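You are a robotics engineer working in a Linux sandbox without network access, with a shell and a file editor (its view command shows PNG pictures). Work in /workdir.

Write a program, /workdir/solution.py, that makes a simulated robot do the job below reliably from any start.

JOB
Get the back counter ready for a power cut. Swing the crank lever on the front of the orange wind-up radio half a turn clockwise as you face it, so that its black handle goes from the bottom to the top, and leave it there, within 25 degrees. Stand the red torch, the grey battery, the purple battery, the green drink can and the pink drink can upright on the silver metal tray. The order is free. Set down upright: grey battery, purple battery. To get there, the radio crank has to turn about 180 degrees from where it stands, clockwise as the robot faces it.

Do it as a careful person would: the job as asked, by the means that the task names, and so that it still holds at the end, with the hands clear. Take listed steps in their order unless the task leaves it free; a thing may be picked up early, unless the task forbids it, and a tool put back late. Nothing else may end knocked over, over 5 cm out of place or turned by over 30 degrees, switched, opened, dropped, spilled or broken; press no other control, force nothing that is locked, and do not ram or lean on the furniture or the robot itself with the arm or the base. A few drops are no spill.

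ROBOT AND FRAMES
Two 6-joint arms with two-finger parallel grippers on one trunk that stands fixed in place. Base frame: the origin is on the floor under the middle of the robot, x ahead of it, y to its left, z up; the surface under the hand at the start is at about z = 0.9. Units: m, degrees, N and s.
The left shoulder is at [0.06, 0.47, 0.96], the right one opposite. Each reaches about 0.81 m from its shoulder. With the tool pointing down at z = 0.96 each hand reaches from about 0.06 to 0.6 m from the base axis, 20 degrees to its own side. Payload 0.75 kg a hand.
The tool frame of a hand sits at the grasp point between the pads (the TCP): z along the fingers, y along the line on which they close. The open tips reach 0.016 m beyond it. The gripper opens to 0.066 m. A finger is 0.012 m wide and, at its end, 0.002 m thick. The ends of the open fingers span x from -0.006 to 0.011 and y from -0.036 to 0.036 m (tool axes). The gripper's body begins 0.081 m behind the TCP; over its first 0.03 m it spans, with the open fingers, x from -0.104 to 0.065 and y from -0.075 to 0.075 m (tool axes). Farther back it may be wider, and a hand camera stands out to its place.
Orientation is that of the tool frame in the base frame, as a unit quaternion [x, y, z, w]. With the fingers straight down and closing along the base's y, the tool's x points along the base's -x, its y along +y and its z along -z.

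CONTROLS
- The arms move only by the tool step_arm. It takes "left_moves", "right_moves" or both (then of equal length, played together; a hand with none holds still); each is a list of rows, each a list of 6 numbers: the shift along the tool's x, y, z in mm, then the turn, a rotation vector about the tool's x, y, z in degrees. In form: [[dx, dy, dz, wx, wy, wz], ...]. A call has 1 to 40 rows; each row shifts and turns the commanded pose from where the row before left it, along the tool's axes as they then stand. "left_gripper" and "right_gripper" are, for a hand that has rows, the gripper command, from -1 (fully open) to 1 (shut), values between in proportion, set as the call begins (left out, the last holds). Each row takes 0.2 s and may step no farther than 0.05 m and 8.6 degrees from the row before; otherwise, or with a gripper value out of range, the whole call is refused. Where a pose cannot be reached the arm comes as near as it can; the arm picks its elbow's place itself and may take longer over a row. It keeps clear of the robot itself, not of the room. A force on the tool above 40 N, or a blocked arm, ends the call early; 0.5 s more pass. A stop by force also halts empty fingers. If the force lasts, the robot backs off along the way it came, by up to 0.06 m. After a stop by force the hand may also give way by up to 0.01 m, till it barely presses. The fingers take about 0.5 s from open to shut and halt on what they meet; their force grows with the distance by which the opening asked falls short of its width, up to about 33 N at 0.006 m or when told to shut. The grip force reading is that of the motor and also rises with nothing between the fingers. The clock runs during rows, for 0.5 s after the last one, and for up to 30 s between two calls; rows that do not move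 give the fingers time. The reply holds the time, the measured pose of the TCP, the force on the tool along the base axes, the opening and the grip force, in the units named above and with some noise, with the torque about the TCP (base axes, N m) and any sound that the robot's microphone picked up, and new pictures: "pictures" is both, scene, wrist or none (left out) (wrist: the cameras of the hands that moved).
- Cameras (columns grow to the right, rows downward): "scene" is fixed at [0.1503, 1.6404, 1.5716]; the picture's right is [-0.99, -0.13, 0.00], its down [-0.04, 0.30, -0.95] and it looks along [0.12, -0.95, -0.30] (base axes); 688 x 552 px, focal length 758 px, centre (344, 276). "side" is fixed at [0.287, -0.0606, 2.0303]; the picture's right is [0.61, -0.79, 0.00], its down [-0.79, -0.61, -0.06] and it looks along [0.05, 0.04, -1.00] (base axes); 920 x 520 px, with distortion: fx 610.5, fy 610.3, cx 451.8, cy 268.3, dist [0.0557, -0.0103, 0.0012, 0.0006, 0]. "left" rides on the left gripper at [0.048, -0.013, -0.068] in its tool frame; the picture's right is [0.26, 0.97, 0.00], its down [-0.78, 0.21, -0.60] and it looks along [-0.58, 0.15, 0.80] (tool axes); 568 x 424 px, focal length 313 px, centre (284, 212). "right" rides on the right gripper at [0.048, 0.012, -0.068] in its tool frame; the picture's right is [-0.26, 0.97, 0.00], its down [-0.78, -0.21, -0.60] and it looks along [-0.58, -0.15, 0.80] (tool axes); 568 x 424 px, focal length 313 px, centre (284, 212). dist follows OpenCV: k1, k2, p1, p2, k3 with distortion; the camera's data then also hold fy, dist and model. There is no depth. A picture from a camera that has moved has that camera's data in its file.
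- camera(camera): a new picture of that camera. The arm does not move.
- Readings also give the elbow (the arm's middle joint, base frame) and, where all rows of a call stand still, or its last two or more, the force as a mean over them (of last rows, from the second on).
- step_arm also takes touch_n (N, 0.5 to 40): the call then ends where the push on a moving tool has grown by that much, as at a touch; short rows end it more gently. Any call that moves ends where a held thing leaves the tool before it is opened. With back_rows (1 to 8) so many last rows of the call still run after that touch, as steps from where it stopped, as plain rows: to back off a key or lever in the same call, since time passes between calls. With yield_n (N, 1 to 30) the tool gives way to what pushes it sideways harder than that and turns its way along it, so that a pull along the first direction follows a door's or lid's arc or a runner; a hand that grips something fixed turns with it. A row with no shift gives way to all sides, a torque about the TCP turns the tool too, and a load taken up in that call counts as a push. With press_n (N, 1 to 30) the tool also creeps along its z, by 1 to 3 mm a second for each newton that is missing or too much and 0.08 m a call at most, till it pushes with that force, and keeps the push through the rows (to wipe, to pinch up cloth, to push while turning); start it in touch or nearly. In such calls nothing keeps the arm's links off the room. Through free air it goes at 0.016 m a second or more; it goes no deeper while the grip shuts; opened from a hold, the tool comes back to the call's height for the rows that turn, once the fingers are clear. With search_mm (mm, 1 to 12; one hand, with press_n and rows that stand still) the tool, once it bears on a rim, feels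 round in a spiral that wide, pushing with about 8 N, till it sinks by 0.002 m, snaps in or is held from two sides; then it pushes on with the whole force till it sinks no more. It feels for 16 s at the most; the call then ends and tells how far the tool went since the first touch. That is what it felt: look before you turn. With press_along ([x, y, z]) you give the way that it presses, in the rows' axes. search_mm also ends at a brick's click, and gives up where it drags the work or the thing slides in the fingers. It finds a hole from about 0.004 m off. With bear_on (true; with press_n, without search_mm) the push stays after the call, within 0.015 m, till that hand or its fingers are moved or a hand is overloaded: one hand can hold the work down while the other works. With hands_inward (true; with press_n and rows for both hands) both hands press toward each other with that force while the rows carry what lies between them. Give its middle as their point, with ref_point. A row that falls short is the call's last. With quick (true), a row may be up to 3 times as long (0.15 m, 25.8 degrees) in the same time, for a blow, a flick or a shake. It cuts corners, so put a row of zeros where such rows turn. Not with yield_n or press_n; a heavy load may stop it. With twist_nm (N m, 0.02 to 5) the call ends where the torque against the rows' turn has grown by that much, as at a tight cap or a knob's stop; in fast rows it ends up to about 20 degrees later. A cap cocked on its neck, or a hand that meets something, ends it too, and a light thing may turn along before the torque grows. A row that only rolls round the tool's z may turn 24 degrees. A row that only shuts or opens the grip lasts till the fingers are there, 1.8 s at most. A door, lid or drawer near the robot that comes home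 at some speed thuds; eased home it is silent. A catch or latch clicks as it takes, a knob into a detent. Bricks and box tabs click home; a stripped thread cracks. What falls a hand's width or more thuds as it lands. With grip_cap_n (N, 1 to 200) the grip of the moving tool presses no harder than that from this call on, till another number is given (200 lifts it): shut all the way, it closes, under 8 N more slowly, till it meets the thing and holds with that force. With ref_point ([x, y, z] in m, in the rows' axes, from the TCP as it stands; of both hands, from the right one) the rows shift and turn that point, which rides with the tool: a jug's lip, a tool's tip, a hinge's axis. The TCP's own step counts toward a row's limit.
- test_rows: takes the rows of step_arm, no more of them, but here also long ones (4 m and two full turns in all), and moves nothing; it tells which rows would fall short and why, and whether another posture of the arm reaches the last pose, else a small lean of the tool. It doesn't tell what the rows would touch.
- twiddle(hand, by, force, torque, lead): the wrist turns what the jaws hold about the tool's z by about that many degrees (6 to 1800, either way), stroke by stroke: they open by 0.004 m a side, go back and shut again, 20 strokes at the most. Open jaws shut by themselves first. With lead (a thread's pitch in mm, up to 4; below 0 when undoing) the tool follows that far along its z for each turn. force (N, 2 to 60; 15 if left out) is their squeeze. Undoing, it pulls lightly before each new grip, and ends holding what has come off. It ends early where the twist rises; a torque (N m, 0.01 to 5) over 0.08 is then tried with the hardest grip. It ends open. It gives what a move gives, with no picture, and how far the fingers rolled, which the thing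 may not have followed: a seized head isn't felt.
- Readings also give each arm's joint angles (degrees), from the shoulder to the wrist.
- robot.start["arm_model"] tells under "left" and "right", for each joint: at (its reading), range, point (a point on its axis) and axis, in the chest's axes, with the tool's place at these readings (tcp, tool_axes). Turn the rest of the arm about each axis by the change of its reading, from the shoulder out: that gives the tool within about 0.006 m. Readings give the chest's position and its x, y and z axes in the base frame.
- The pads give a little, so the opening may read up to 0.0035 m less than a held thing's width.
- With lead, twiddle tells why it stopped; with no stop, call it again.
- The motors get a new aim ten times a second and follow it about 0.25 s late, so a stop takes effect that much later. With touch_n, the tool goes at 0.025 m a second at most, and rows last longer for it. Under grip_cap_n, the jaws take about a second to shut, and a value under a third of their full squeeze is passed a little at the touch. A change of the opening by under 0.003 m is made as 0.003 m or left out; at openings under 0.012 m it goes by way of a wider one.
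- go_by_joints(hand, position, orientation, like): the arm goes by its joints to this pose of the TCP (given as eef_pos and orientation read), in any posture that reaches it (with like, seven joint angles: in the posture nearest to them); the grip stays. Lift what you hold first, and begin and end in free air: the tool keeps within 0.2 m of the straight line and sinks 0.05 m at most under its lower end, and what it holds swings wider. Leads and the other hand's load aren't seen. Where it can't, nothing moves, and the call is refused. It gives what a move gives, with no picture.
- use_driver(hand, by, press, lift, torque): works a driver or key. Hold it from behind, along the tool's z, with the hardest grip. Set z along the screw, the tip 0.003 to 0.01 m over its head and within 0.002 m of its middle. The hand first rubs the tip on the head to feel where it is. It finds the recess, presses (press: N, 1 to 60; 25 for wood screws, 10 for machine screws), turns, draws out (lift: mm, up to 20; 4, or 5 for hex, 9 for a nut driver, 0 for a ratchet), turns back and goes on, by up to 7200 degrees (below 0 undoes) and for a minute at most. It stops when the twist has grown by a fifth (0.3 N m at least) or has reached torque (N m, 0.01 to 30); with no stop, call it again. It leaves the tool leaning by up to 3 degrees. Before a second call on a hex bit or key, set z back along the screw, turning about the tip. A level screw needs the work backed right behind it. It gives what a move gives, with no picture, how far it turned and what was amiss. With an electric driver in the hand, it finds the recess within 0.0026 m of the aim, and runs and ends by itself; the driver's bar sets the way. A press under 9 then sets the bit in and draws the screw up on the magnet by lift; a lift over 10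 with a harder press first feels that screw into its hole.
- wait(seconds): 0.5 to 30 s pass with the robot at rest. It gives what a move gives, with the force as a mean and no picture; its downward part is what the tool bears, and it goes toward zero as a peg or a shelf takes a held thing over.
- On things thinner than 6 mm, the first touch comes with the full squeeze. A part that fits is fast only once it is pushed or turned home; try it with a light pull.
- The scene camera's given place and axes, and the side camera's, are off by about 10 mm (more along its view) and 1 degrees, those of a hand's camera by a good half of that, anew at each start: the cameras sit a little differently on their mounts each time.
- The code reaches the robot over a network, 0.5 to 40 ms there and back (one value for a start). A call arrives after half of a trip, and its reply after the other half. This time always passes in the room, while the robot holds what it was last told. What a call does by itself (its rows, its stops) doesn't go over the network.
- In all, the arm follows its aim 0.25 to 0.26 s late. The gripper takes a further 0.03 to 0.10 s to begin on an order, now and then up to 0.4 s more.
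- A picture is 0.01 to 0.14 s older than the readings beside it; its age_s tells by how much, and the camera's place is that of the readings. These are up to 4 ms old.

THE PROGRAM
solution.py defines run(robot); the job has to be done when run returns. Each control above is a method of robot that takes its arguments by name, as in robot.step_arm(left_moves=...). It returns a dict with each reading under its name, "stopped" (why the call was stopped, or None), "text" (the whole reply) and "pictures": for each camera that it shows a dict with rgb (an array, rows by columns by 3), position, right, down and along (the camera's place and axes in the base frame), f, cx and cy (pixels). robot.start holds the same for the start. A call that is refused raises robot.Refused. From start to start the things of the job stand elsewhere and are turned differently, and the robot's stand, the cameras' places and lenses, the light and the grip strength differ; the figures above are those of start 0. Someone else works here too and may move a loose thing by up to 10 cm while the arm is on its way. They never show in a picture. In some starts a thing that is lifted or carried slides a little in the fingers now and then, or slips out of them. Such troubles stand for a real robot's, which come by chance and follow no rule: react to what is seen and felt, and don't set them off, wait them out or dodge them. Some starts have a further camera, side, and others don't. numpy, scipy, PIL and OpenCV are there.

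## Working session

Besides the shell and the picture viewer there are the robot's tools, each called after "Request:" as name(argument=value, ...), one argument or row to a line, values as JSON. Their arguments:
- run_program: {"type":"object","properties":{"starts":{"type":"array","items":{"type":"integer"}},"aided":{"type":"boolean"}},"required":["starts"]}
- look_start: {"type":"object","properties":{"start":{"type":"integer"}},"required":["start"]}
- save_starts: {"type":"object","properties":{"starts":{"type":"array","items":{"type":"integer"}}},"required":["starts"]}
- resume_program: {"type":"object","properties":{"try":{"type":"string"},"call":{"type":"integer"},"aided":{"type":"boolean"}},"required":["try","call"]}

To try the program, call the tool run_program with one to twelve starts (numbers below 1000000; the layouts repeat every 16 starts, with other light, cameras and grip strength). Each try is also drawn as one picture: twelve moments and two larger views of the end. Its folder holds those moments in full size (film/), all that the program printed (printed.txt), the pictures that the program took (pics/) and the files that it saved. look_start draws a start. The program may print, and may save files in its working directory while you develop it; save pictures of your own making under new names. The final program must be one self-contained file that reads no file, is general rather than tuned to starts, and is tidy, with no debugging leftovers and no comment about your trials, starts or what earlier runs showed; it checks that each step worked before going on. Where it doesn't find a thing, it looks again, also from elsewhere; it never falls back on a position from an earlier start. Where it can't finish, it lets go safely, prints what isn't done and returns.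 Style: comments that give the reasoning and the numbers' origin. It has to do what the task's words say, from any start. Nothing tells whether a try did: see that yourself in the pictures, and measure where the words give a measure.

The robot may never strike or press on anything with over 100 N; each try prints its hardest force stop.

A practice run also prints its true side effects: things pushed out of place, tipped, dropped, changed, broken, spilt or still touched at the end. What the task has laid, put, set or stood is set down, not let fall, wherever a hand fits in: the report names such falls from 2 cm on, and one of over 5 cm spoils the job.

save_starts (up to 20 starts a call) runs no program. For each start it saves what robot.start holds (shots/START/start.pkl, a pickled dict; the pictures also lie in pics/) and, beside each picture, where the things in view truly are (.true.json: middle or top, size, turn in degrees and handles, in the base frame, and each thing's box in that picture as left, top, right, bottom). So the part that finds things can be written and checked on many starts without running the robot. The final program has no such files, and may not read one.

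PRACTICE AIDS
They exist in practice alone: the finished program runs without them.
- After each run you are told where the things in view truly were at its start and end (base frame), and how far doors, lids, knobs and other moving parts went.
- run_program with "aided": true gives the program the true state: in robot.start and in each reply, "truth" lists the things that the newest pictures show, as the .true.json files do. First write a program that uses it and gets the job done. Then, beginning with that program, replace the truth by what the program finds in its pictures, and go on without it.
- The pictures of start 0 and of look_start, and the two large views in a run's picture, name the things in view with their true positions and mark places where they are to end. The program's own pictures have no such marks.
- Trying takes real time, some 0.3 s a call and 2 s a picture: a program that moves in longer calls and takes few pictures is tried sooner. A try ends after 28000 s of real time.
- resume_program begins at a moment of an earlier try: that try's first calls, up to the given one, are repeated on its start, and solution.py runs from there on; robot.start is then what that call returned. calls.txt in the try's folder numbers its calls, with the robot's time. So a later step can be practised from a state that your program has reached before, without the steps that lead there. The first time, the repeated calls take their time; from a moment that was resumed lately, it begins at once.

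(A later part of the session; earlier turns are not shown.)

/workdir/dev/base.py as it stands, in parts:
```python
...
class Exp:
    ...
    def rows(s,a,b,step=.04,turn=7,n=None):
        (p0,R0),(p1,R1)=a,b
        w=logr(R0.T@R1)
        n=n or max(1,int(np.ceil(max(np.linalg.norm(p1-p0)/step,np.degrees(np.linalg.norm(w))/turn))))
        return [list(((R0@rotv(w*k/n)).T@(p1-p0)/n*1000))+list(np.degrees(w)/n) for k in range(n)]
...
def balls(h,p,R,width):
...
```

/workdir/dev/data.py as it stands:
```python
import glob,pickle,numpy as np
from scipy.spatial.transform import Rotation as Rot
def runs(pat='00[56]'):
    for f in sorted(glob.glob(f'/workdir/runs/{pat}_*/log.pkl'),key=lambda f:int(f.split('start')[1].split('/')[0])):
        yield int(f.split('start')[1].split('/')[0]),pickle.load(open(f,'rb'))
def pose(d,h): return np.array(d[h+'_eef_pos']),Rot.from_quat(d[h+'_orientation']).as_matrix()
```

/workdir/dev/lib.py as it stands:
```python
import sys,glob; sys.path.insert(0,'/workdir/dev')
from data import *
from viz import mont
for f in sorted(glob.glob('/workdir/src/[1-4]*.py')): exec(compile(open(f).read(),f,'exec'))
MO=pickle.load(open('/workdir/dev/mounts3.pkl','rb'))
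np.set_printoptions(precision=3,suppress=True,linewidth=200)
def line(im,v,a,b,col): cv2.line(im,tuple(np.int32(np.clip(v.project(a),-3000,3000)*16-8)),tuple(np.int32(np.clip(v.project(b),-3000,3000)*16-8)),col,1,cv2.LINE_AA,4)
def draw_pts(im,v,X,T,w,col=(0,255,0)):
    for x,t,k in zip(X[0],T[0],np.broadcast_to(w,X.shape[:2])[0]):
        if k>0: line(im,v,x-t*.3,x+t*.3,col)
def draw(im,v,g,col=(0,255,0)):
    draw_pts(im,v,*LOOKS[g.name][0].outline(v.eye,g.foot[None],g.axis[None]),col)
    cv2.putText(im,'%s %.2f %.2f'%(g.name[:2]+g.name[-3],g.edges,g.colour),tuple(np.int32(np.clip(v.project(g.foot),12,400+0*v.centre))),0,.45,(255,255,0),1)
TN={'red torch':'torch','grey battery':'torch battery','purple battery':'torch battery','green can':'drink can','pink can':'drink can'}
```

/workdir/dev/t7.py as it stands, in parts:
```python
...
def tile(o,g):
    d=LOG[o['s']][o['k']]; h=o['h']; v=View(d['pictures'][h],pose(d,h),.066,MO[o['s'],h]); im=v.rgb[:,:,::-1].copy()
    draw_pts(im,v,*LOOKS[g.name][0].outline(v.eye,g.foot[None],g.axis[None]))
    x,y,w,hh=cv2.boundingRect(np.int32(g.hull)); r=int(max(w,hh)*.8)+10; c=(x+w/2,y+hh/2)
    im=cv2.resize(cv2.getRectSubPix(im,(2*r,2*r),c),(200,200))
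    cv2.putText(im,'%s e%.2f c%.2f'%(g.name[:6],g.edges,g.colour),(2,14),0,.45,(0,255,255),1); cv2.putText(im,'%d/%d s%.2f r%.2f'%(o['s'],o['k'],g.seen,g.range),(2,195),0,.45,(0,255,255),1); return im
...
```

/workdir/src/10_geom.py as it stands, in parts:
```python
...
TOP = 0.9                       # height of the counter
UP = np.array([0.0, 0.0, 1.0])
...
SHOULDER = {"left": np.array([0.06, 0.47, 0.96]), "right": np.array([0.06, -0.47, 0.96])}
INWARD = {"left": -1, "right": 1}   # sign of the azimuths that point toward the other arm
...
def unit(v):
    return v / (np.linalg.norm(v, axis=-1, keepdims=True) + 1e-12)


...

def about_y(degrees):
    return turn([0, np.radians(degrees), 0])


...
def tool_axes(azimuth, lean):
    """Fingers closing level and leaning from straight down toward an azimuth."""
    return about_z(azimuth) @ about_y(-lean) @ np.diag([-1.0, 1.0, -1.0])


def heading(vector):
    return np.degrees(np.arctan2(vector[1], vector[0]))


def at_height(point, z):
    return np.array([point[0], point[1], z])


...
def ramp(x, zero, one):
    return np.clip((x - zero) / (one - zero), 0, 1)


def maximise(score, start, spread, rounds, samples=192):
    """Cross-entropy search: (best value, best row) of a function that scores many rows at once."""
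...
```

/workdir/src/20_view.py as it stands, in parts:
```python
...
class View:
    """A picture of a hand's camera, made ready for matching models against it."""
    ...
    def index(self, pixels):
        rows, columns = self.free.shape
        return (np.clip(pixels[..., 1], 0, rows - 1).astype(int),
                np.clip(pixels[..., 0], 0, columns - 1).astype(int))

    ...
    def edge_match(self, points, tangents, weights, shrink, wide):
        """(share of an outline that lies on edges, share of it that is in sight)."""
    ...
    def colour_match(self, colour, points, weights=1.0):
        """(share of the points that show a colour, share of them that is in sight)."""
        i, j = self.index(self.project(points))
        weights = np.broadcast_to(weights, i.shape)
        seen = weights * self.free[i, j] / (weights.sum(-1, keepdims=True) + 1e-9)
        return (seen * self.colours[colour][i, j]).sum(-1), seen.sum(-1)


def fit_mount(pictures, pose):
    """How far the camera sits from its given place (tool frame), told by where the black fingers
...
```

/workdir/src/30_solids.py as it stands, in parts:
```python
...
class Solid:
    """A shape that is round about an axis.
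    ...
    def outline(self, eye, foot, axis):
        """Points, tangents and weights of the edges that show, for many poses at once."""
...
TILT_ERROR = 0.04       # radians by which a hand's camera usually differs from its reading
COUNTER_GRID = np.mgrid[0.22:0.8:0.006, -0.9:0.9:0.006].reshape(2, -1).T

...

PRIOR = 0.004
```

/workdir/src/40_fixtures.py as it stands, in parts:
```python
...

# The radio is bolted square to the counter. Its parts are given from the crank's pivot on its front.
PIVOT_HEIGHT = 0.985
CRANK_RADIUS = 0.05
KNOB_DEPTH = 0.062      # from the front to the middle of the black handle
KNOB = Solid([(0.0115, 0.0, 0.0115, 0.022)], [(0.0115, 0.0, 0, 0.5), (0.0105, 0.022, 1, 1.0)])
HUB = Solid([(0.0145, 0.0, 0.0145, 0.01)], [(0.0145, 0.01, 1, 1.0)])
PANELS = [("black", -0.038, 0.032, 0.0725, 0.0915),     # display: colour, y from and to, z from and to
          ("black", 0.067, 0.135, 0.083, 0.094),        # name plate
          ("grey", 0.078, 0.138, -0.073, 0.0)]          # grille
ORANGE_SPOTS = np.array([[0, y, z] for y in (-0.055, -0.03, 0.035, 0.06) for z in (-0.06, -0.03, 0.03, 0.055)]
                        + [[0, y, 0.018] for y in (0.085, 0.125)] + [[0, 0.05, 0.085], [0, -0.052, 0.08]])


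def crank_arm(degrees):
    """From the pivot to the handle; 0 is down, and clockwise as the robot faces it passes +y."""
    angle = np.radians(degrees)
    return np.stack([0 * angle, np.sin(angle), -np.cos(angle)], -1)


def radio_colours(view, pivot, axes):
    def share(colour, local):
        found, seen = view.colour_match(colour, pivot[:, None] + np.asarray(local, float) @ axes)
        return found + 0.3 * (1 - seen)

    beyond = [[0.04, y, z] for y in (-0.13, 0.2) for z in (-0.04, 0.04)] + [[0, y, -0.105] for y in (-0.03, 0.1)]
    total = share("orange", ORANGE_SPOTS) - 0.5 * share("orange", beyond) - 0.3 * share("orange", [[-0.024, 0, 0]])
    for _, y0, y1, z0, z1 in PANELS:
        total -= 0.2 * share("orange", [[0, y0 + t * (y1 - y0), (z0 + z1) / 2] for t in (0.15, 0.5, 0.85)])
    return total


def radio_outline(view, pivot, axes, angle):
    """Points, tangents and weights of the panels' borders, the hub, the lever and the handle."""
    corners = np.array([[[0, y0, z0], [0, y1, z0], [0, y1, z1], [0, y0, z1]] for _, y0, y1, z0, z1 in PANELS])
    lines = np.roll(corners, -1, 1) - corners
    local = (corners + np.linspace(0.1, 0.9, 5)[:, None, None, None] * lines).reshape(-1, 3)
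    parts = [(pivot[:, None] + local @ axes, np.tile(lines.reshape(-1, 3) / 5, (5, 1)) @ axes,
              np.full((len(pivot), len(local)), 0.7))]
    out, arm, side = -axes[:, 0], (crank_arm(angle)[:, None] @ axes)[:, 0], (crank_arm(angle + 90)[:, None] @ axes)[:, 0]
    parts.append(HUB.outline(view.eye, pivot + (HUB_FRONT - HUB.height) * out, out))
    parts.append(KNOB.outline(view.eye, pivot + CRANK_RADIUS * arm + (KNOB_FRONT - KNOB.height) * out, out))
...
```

```bash
cd /workdir; df -h . | tail -1; python - <<'E'
s=open('src/40_fixtures.py').read()
i=s.index('# The radio is bolted square')
s=s[:i]+'''# The radio is bolted square to the counter. Its parts are given from the crank's pivot on its
# front, as measured in close pictures.
PIVOT_HEIGHT = 0.985
CRANK_RADIUS = 0.05
KNOB_DEPTH = 0.066      # from the front to the middle of the black handle
HUB_FRONT, KNOB_FRONT, LEVER_FRONT, LEVER_HALF = 0.024, 0.074, 0.0226, 0.0092
KNOB = Solid([(0.0104, 0.0, 0.0104, 0.018)], [(0.0104, 0.0, 0, 0.5), (0.0104, 0.018, 1, 1.0)])
HUB = Solid([(0.0141, 0.0, 0.0141, 0.01)], [(0.0141, 0.01, 1, 1.0)])
PANELS = [(-0.038, 0.0312, 0.0725, 0.0915),     # display: y from and to, z from and to
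          (0.0694, 0.1326, 0.0826, 0.094),      # name plate
          (0.08, 0.14, -0.0726, 0.0008)]        # grille
ORANGE_SPOTS = np.array([[0, y, z] for y in (-0.055, -0.03, 0.035, 0.06) for z in (-0.06, -0.03, 0.03, 0.055)]
                        + [[0, y, 0.018] for y in (0.085, 0.125)] + [[0, 0.05, 0.085], [0, -0.052, 0.08]])


def crank_arm(degrees):
    """From the pivot toward the handle; 0 is down, and clockwise as the robot faces it passes +y."""
    angle = np.radians(degrees)
    return np.stack([0 * angle, np.sin(angle), -np.cos(angle)], -1)


def handle_offset(degrees):
    return CRANK_RADIUS * crank_arm(degrees) - [KNOB_DEPTH, 0, 0]


def radio_colours(view, pivot, axes):
    """High where the front is orange, and its panels and what lies beside it aren't."""
    def orange(local):
        found, seen = view.colour_match("orange", pivot[:, None] + np.asarray(local, float) @ axes)
        return found + 0.3 * (1 - seen)

    beyond = [[0.04, y, z] for y in (-0.13, 0.2) for z in (-0.04, 0.04)] + [[0, y, -0.105] for y in (-0.03, 0.1)]
    total = orange(ORANGE_SPOTS) - 0.5 * orange(beyond) - 0.3 * orange([[-HUB_FRONT, 0, 0]])
    for y0, y1, z0, z1 in PANELS:
        total -= 0.2 * orange([[0, y0 + t * (y1 - y0), (z0 + z1) / 2] for t in (0.15, 0.5, 0.85)])
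    return total


def radio_outline(view, pivot, axes, angle):
    """Points, tangents and weights of the panels' borders, the hub, the lever and the handle."""
    corners = np.array([[[0, y0, z0], [0, y1, z0], [0, y1, z1], [0, y0, z1]] for y0, y1, z0, z1 in PANELS])
    lines = np.roll(corners, -1, 1) - corners
    local = (corners + np.linspace(0.1, 0.9, 5)[:, None, None, None] * lines).reshape(-1, 3)
    parts = [(pivot[:, None] + local @ axes, np.tile(lines.reshape(-1, 3) / 5, (5, 1)) @ axes,
              np.full((len(pivot), len(local)), 0.7))]
    out = -axes[:, 0]
    arm, side = ((crank_arm(a)[:, None] @ axes)[:, 0] for a in (angle, angle + 90))
    parts.append(HUB.outline(view.eye, pivot + (HUB_FRONT - HUB.height) * out, out))
    parts.append(KNOB.outline(view.eye, pivot + CRANK_RADIUS * arm + (KNOB_FRONT - KNOB.height) * out, out))
    reach = np.linspace(0.017, 0.037, 6)[:, None]
    for s in (1, -1):
        line = (pivot + LEVER_FRONT * out + s * LEVER_HALF * side)[:, None] + reach * arm[:, None]
        parts.append((line, 0 * line + 0.004 * arm[:, None], np.ones(line.shape[:2])))
    return [np.concatenate(x, 1) for x in zip(*parts)]


class RadioSighting:
    """The radio in one picture, looked for anywhere or within `trust` of a known pivot.

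    place:   its pivot, with the camera's tilt taken out.
    handle:  the black handle as the hand's readings would have it.
    angle:   the crank's angle against the radio's own panels.
    """

    def __init__(self, view, near=None, trust=0.01):
        seed = near
        if near is None:
            grid = np.mgrid[0.55:0.85:0.012, -0.45:0.45:0.008, -0.032:0.033:0.008].reshape(3, -1).T + PIVOT_HEIGHT * UP
            seed = grid[radio_colours(view, grid, np.eye(3)).argmax()]
        shrink = int(CRANK_RADIUS * view.focal / np.linalg.norm(seed - view.eye) > 50)

        def poses(rows):
            pivot, axes = rows[:, :3], Rotation.from_rotvec(rows[:, 3:6]).as_matrix().transpose(0, 2, 1)
            handle = pivot + (handle_offset(rows[:, 6])[:, None] @ axes)[:, 0]
            return pivot, axes, handle, view.tcp + (axes @ (pivot - view.tcp)[..., None])[..., 0]

        def score(rows, shrink, wide):
            pivot, axes, handle, place = poses(rows)
            edges, seen = view.edge_match(*radio_outline(view, pivot, axes, rows[:, 6]), shrink, wide)
            black = view.colour_match("black", handle[:, None] + 0.005 * np.r_[np.eye(3), -np.eye(3)])[0]
            odd = (rows[:, 3:6] ** 2).sum(1) / TILT_ERROR ** 2 + ((place[:, 2] - PIVOT_HEIGHT) / 0.01) ** 2
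            if near is not None:
                odd += ((place - near)[:, :2] ** 2).sum(1) / trust ** 2
            return edges + 0.3 * (1 - seen) + 0.3 * radio_colours(view, pivot, axes) + 0.15 * black - PRIOR * odd

        # Every eighth of a turn is tried, so the angle doesn't depend on what the hand believes it did.
        results = [(0.0, np.array([*seed, 0, 0, 0, angle])) for angle in range(0, 360, 45)]
        for keep, level, wide, spread in ((8, shrink, True, [0.01, 0.007, 0.007, 0.03, 0.03, 0.03, 15]),
                                          (3, 0, True, [0.004, 0.002, 0.002, 0.02, 0.02, 0.02, 8]),
                                          (3, 0, False, [0.002, 0.001, 0.001, 0.02, 0.02, 0.02, 4])):
            results = sorted((maximise(lambda rows: score(rows, level, wide), row, spread, 9) for _, row in results[:keep]),
                             key=lambda result: -result[0])
        row = results[0][1]
        pivot, axes, handle, place = poses(row[None])
        edges, seen = view.edge_match(*radio_outline(view, pivot, axes, row[None, 6]), 0, False)
        self.score = float(edges[0]) / max(float(seen[0]), 0.5)
        self.angle = (row[6] + 90) % 360 - 90
        self.handle, self.place = handle[0], at_height(place[0], PIVOT_HEIGHT)
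        self.error = 0.003 + TILT_ERROR * np.linalg.norm(pivot[0] - view.tcp)
'''
open('src/40_fixtures.py','w').write(s)
s=open('src/30_solids.py').read()
s=s.replace("\nPRIOR = 0.004\n","").replace("COUNTER_GRID =","PRIOR = 0.004           # what a pose one usual error off costs, as a share of the outline\nCOUNTER_GRID =")
open('src/30_solids.py','w').write(s)
E
cat > dev/t11.py <<'E'
from lib import *
import time
par=int(sys.argv[1])
for n,(s,log) in enumerate(runs()):
    if n%2!=par: continue
    t={t['name']:t for d in log[::-1] for t in d['truth']}['radio crank']; Pv=np.array(t['pivot']); H=np.array(t['handles'][0])
    o='%2d'%s
    for h in HANDS:
        D=[d for d in log if d['tag'] in('start','survey') and h in d['pictures']]
        q,m=fit_mount([d['pictures'][h] for d in D],pose(D[-1],h)); o+=' %.2f/%.1f'%(q,np.linalg.norm(m-MO[s,h])*1000)
    near=None; err=.03
    t0=time.time()
    best=max((RadioSighting(View(d['pictures'][h],pose(d,h),.066,MO[s,h])) for d in log[:1] for h in HANDS),key=lambda g:g.score)
    o+=' | S %.2f %s'%(best.score,((best.place-Pv)[:2]*1000).round())
    for d in log:
        if d['tag'] not in('crank_far','crank'): continue
        h=list(d['pictures'])[0]; v=View(d['pictures'][h],pose(d,h),.066,MO[s,h])
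        g=RadioSighting(v,near,err); near,err=g.place,g.error
        o+=' | %.2f %.0f %s %s'%(g.score,g.angle,((g.place-Pv)[:2]*1000).round(),((g.handle-H)*1000).round())
    print(o,'%.1fs'%(time.time()-t0),flush=True)
E
export OMP_NUM_THREADS=1 OPENBLAS_NUM_THREADS=1; python dev/t11.py 0 > /tmp/a & python dev/t11.py 1 > /tmp/b; wait; cat /tmp/a /tmp/b | sed 's/\.\]/]/g; s/\. / /g; s/  */ /g'
```

```text
/dev/vda        252G  2.5G   79G   3% /
 1 0.56/0.3 0.50/0.6 | S 0.53 [ 30 -17] | 0.60 -2 [12 -7] [ 7 -11 -3] | 0.62 -2 [8 2] [5 3 3] | 0.70 -2 [8 4] [5 4 2] 4.7s
 3 0.56/0.1 0.54/0.3 | S 0.49 [ 19 -16] | 0.57 1 [11 1] [ -4 -10 -4] | 0.58 -1 [11 3] [12 6 -1] | 0.54 3 [11 5] [7 6 0] 4.8s
 6 0.60/0.1 0.59/0.3 | S 0.55 [ 8 -1] | 0.57 0 [10 -2] [10 8 7] | 0.56 -1 [-2 -7] [-4 -8 6] | 0.53 -1 [ 1 -5] [-2 -6 7] 5.0s
 8 0.61/0.1 0.59/0.2 | S 0.52 [ 7 -5] | 0.61 -0 [4 1] [-5 -9 -1] | 0.62 -1 [8 5] [4 4 1] 4.0s
10 0.57/0.3 0.57/0.5 | S 0.55 [10 1] | 0.54 2 [15 -6] [ 4 2 -5] | 0.61 -1 [ 9 -1] [ 8 -0 1] | 0.60 0 [ 7 -1] [3 0 2] 4.7s
12 0.58/0.2 0.60/0.5 | S 0.62 [10 1] | 0.62 -1 [17 11] [ 6 14 -5] | 0.67 -1 [8 1] [5 4 2] | 0.73 -0 [8 1] [5 2 1] 4.7s
14 0.58/0.1 0.59/0.4 | S 0.61 [14 3] | 0.62 0 [12 8] [-2 7 -5] | 0.62 -1 [9 2] [ 7 5 -1] | 0.71 -1 [10 3] [ 7 4 -0] 4.8s
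16 0.61/0.1 0.60/0.5 | S 0.38 [ 12 -14] | 0.57 0 [11 8] [ 1 -1 -7] | 0.58 -2 [13 5] [13 8 1] | 0.51 2 [12 4] [9 6 0] 4.8s
 2 0.62/0.2 0.62/0.1 | S 0.55 [ 15 -14] | 0.56 -1 [ 9 -9] [ 9 -18 -0] | 0.56 -1 [5 3] [4 4 3] | 0.58 -2 [3 6] [1 4 4] 4.7s
 5 0.58/0.1 0.60/0.2 | S 0.37 [25 19] | 0.56 -2 [ 6 -6] [-9 16 -2] | 0.61 -1 [ 9 -7] [ 7 -7 -1] | 0.65 -2 [11 -6] [ 8 -8 1] 4.8s
 7 0.47/0.7 0.54/0.2 | S 0.58 [ 8 -1] | 0.54 -3 [13 9] [10 1 7] | 0.59 -1 [ 1 -2] [-1 -2 6] | 0.67 -1 [3 0] [ 0 -0 6] 4.8s
 9 0.52/0.1 0.59/0.2 | S 0.59 [ 9 -3] | 0.60 2 [ 7 -4] [ -7 -13 1] | 0.65 -0 [4 3] [1 3 0] | 0.65 -1 [7 4] [3 3 1] 4.9s
11 0.56/0.2 0.59/0.3 | S 0.46 [22 -7] | 0.53 -3 [ 5 -3] [-4 2 -4] | 0.58 -1 [ 7 -5] [ 5 -7 -2] | 0.60 -2 [ 8 -4] [ 5 -6 -1] 4.9s
13 0.58/0.1 0.58/0.1 | S 0.57 [14 10] | 0.49 2 [ 13 -12] [ 4 -3 -4] | 0.63 -0 [10 5] [ 6 7 -0] | 0.66 -1 [11 7] [ 8 6 -0] 4.8s
15 0.58/0.3 0.57/0.7 | S 0.50 [24 -7] | 0.59 -1 [ 7 -8] [ 1 -10 -5] | 0.59 -1 [ 9 -4] [ 7 -5 -1] | 0.57 -2 [ 9 -1] [ 6 -4 -1] 4.9s
20 0.59/0.4 0.56/0.3 | S 0.58 [ 9 -11] | 0.59 -0 [10 6] [ -4 -16 3] | 0.64 -2 [4 5] [1 3 0] | 0.70 -1 [6 6] [2 5 2] 4.9s
```

```bash
cd /workdir; python - <<'E'
s=open('src/10_geom.py').read()
i=s.index('def about_y'); j=s.index('def heading')
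s=s[:i]+'''def tool_axes(poses):
    """Axes of poses given as (x, y, z, azimuth, lean, roll): the fingers lean from straight down
    toward the azimuth, and with no roll they close along a level line."""
    azimuth, lean, roll = (np.radians(poses[..., k:k + 1]) for k in (3, 4, 5))
    ahead = np.cos(azimuth) * [1, 0, 0] + np.sin(azimuth) * [0, 1, 0]
    left, z = np.cross(UP, ahead), np.sin(lean) * ahead - np.cos(lean) * UP
    x = np.cross(left, z)
    return np.stack([np.cos(roll) * x + np.sin(roll) * left, np.cos(roll) * left - np.sin(roll) * x, z], -1)


def make_poses(points, azimuth, lean, roll=0.0):
    return np.stack(np.broadcast_arrays(*np.moveaxis(points, -1, 0), azimuth, lean, roll), -1).astype(float)


def shifted(poses, shift):
    return poses + np.concatenate([shift, 0 * shift], -1)


def backed(poses, distance):
    return shifted(poses, -distance * tool_axes(poses)[..., 2])


'''+s[j:]
s=s.replace("np.arctan2(vector[1], vector[0])","np.arctan2(vector[..., 1], vector[..., 0])")
open('src/10_geom.py','w').write(s)
E
cat > src/50_reach.py <<'E'

# ---------------------------------------------------------------- reach and clearance

UPPER_ARM, FOREARM, WRIST_TO_TCP = 0.3059, 0.3, 0.2     # from robot.start["arm_model"]


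def risk(gap):
    """Cost of a gap: 1 at a touch, and falling by e with each usual error of the hand's place."""
    return np.exp(np.minimum(-gap / 0.008, 6))


def arm_shape(hand, tcp, axes):
    """Elbow and wrist for tool poses, and how much reach is left (m; a joint's degree counts 2 mm)."""
    x, y, z = np.moveaxis(axes, -1, 0)
    wrist = tcp - WRIST_TO_TCP * z
    span = wrist - SHOULDER[hand]
    length, out = np.linalg.norm(span, axis=-1), unit(span * [1, 1, 0])
    pitch = np.arccos(span[..., 2] / length) - np.arccos(
        np.clip((UPPER_ARM ** 2 + length ** 2 - FOREARM ** 2) / (2 * UPPER_ARM * length), -1, 1))
    elbow = SHOULDER[hand] + UPPER_ARM * (np.sin(pitch)[..., None] * out + np.cos(pitch)[..., None] * UP)
    forearm, side = unit(wrist - elbow), np.cross(UP, out)
    bend = np.degrees(np.arccos(np.clip((forearm * z).sum(-1), -1, 1)))
    swivel = np.degrees(np.arctan2((z * side).sum(-1), (z * np.cross(side, forearm)).sum(-1)))
    roll = np.degrees(np.arctan2((forearm * y).sum(-1), -(forearm * x).sum(-1)))
    # The wrist also keeps away from being straight, where it would have to flip over.
    degrees = np.min([81 - np.degrees(pitch), 126 - bend, bend - 5, 125 - abs(swivel), 175 - abs(roll)], 0)
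    spare = np.min([2 * (UPPER_ARM + FOREARM - 0.002 - length), span[..., 0] - 0.03, length - 0.15, 0.002 * degrees], 0)
    return elbow, wrist, spare


def hand_balls(hand, width):
    """Balls (x, y, z, radius in the tool frame) that cover the fingers, the body and the camera."""
    finger = [(0.002, 0.002, 0.009, 0.006), (0.001, 0.005, -0.005, 0.01), (0, 0.008, -0.022, 0.015),
              (0, 0.015, -0.042, 0.021), (0, 0.02, -0.065, 0.025)]
    body = [(-0.008, 0.055, -0.1, 0.024), (0.016, 0.055, -0.1, 0.022), (0, 0.025, -0.105, 0.03)]
    return np.array([(x, s * (width / 2 + y), z, r) for x, y, z, r in finger for s in (1, -1)]
                    + [(x, s * y, z, r) for x, y, z, r in body for s in (1, -1)]
                    + [(0.053, 0.013 * INWARD[hand], -0.076, 0.016), (0.042, 0.013 * INWARD[hand], -0.1, 0.016),
                       (-0.082, 0, -0.103, 0.03), (-0.065, 0, -0.12, 0.028), (-0.035, 0, -0.13, 0.025),
                       (0, 0, -0.135, 0.035), (0, 0, -0.165, 0.035), (0, 0, -0.2, 0.035)])


def prism(middle, half=(0, 0), radius=0.0, bottom=0.0, top=TOP, yaw=0.0):
    """An upright obstacle: a rectangle grown by a radius."""
    return (float(middle[0]), float(middle[1]), yaw, *half, radius, bottom, top)


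class Sweep:
    """The room that an arm takes at many poses."""

    def __init__(self, hand, poses, balls):
        tcp, axes = poses[..., :3], tool_axes(poses)
        elbow, wrist, self.spare = arm_shape(hand, tcp, axes)
        forearm = wrist[..., None, :] + np.linspace(0.15, 1, 7)[:, None] * (elbow - wrist)[..., None, :]
        centres = np.concatenate([tcp[..., None, :] + balls[:, :3] @ np.swapaxes(axes, -1, -2), forearm], -2)
        self.x, self.y, self.z = np.ascontiguousarray(np.moveaxis(centres, -1, 0), np.float32)
        self.radii = np.float32(np.r_[balls[:, 3], np.full(7, 0.035)])

    def gap(self, obstacle):
        """Least distance to a prism, for each pose."""
        x, y, yaw, half_x, half_y, radius, bottom, top = np.float32(obstacle)
        u, v = self.x - x, self.y - y
        if half_x or half_y:
            u, v = (np.maximum(abs(u * np.cos(yaw) + v * np.sin(yaw)) - half_x, 0),
                    np.maximum(abs(v * np.cos(yaw) - u * np.sin(yaw)) - half_y, 0))
        level, over = np.sqrt(u * u + v * v) - radius, np.maximum(self.z - top, bottom - self.z)
        outside = np.sqrt(np.maximum(level, 0) ** 2 + np.maximum(over, 0) ** 2)
        return (outside + np.minimum(np.maximum(level, over), 0) - self.radii).min(-1)

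    def cost(self, obstacles):
        return risk(self.spare) + sum(risk(self.gap(obstacle)) for obstacle in obstacles)


def to_polar(hand, poses):
    """Poses as (radius, bearing, z, azimuth less bearing, lean, roll) about the arm's shoulder.
    Straight lines in these numbers are what the arm does most easily."""
    span = poses[..., :3] - SHOULDER[hand]
    polar = poses.copy()
    polar[..., 0], polar[..., 1] = np.hypot(span[..., 0], span[..., 1]), heading(span)
    polar[..., 3] -= polar[..., 1]
    return polar


def from_polar(hand, polar):
    poses, bearing = np.array(polar, float), np.radians(np.asarray(polar)[..., 1])
    poses[..., 3] += poses[..., 1]
    poses[..., :2] = SHOULDER[hand][:2] + poses[..., :1] * np.stack([np.cos(bearing), np.sin(bearing)], -1)
    return poses


def find_route(hand, start, goal, balls, obstacles, loaded):
    """Poses from start to goal by way of two free corners. A load stays low and over the counter
    where it can, so that it comes to no harm if it slips."""
    ends = to_polar(hand, np.array([start, goal]))
    metres = np.array([1, np.radians(ends[:, 0].mean()), 1, 0.002, 0.002, 0.001])

    def routes(rows, count):
        corners = ends[0] + np.array([[0], [0.2], [0.8], [1]]) * (ends[1] - ends[0]) + np.zeros((len(rows), 1, 1))
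        corners[:, 1:3, :5] += rows.reshape(-1, 2, 5) / metres[:5]
        corners[..., 2] = np.maximum(corners[..., 2], ends[:, 2].min())
        legs = corners[:, :3, None] + np.linspace(0, 1, count + 1)[1:, None] * np.diff(corners, axis=1)[:, :, None]
        lengths = np.linalg.norm(np.diff(corners, axis=1) * metres, axis=-1)
        return from_polar(hand, legs.reshape(len(rows), -1, 6)), np.repeat(lengths / count, count, 1)

    def score(rows):
        poses, steps = routes(rows, 9)
        cost = Sweep(hand, poses, balls).cost(obstacles)
        if loaded:
            cost += 0.6 * ramp(poses[..., 2] - ends[:, 2].max(), 0, 0.04) + ramp(poses[..., 0], 0.33, 0.28)
        return -cost.max(1) - ((cost + 0.02) * steps).sum(1) / 0.05

    spread = np.tile([0.04, 0.04, 0.03, 0.02, 0.01], 2)
    searches = [maximise(score, np.tile([inward, 0, up, 0, 0], 2), spread, 8, 64) for inward, up in ((0, 0), (-0.04, 0.1))]
    row = max([(score(np.zeros((1, 10)))[0] + 0.05, np.zeros(10)), *searches], key=lambda result: result[0])[1]
    return routes(row[None], 9)[0][0]
E
cat > dev/p0.py <<'E'
from lib import *
L={}
for s,log in runs():
    T={}
    for d in log[::-1]:
        for t in d['truth']:
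            T.setdefault(t['name'],[])
    T=log[0]['truth']
    allt=[t for d in log[:7] for t in d['truth']]
    def uniq(n):
        o=[]
        for t in allt:
            if t['name']==n and all(np.linalg.norm(np.array(t['centre'])-u['centre'])>.02 for u in o): o.append(t)
        return o
    tr=uniq('baking tray')[0]; cr=uniq('radio crank')[0]
    L[s]=dict(tray=np.array([*tr['centre'][:2],np.radians(tr['yaw'])]),pivot=np.array(cr['pivot']),things=dict(zip(LOOKS,[at_height(t['centre'],TOP) for t in uniq('torch')+uniq('torch battery')+uniq('drink can')])))
    print(s,L[s]['tray'],L[s]['pivot'][:2],*[p[:2] for p in L[s]['things'].values()])
pickle.dump(L,open('dev/layouts.pkl','wb'))
print(sorted({t['name'] for t in allt})); print(uniq('torch'),uniq('baking tray'))
E
python dev/p0.py
```

```text
1 [ 0.462 -0.105  0.052] [ 0.735 -0.16 ] [ 0.362 -0.361] [ 0.499 -0.315] [ 0.56  -0.293] [0.393 0.206] [0.559 0.103]
2 [ 0.408 -0.135 -1.518] [ 0.735 -0.16 ] [ 0.41  -0.465] [ 0.519 -0.614] [ 0.596 -0.366] [0.389 0.263] [0.363 0.148]
3 [0.458 0.031 0.262] [0.685 0.09 ] [ 0.35  -0.215] [ 0.412 -0.322] [ 0.571 -0.219] [0.386 0.47 ] [0.451 0.289]
5 [ 0.443 -0.106 -1.187] [ 0.685 -0.11 ] [ 0.416 -0.398] [ 0.504 -0.434] [ 0.688 -0.394] [0.445 0.176] [0.482 0.272]
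6 [ 0.387  0.072 -1.344] [0.685 0.09 ] [ 0.285 -0.231] [ 0.436 -0.276] [ 0.562 -0.21 ] [0.324 0.351] [0.375 0.442]
7 [0.554 0.101 1.588] [0.735 0.14 ] [ 0.354 -0.107] [ 0.442 -0.279] [ 0.554 -0.133] [0.572 0.522] [0.551 0.427]
8 [ 0.484 -0.008 -0.087] [0.735 0.14 ] [ 0.334 -0.369] [ 0.504 -0.3  ] [ 0.467 -0.229] [0.331 0.406] [0.42 0.23]
9 [ 0.453 -0.009  2.827] [0.685 0.04 ] [ 0.442 -0.361] [ 0.464 -0.27 ] [ 0.54  -0.308] [0.35  0.389] [0.479 0.392]
10 [ 0.506 -0.01  -1.868] [0.685 0.09 ] [ 0.409 -0.344] [ 0.333 -0.348] [ 0.479 -0.378] [0.314 0.366] [0.452 0.281]
11 [ 0.481 -0.014  0.14 ] [ 0.735 -0.06 ] [ 0.474 -0.337] [ 0.504 -0.425] [ 0.547 -0.265] [0.361 0.348] [0.393 0.243]
12 [ 0.487  0.164 -3.107] [0.685 0.14 ] [ 0.361 -0.21 ] [ 0.31  -0.302] [ 0.627 -0.199] [0.319 0.419] [0.457 0.412]
13 [0.486 0.162 0.332] [0.735 0.09 ] [ 0.511 -0.193] [ 0.55  -0.272] [ 0.59  -0.151] [0.358 0.552] [0.414 0.413]
14 [0.44  0.099 2.601] [0.685 0.14 ] [ 0.411 -0.17 ] [ 0.566 -0.308] [ 0.483 -0.176] [0.37  0.519] [0.547 0.45 ]
15 [ 0.477 -0.062 -0.209] [ 0.735 -0.16 ] [ 0.419 -0.373] [ 0.517 -0.389] [ 0.624 -0.378] [0.474 0.19 ] [0.447 0.311]
16 [0.475 0.037 1.431] [0.685 0.09 ] [ 0.38  -0.243] [ 0.308 -0.386] [ 0.503 -0.314] [0.364 0.408] [0.368 0.303]
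20 [0.479 0.142 1.78 ] [0.685 0.14 ] [ 0.402 -0.143] [ 0.341 -0.252] [ 0.511 -0.242] [0.344 0.523] [0.433 0.468]
['baking tray', 'drink can', 'pod key', 'radio crank', 'torch', 'torch battery', 'wind-up radio power switch']
[{'name': 'torch', 'centre': [0.402, -0.143, 0.975], 'size': [0.054, 0.054, 0.15], 'yaw': 105.0, 'tilt': 0, 'foot_top_z': [0.9, 1.05]}] [{'name': 'baking tray', 'centre': [0.479, 0.142, 0.909], 'size': [0.39, 0.27, 0.018], 'yaw': 102.0, 'tilt': 0, 'foot_top_z': [0.9, 0.918]}]
```

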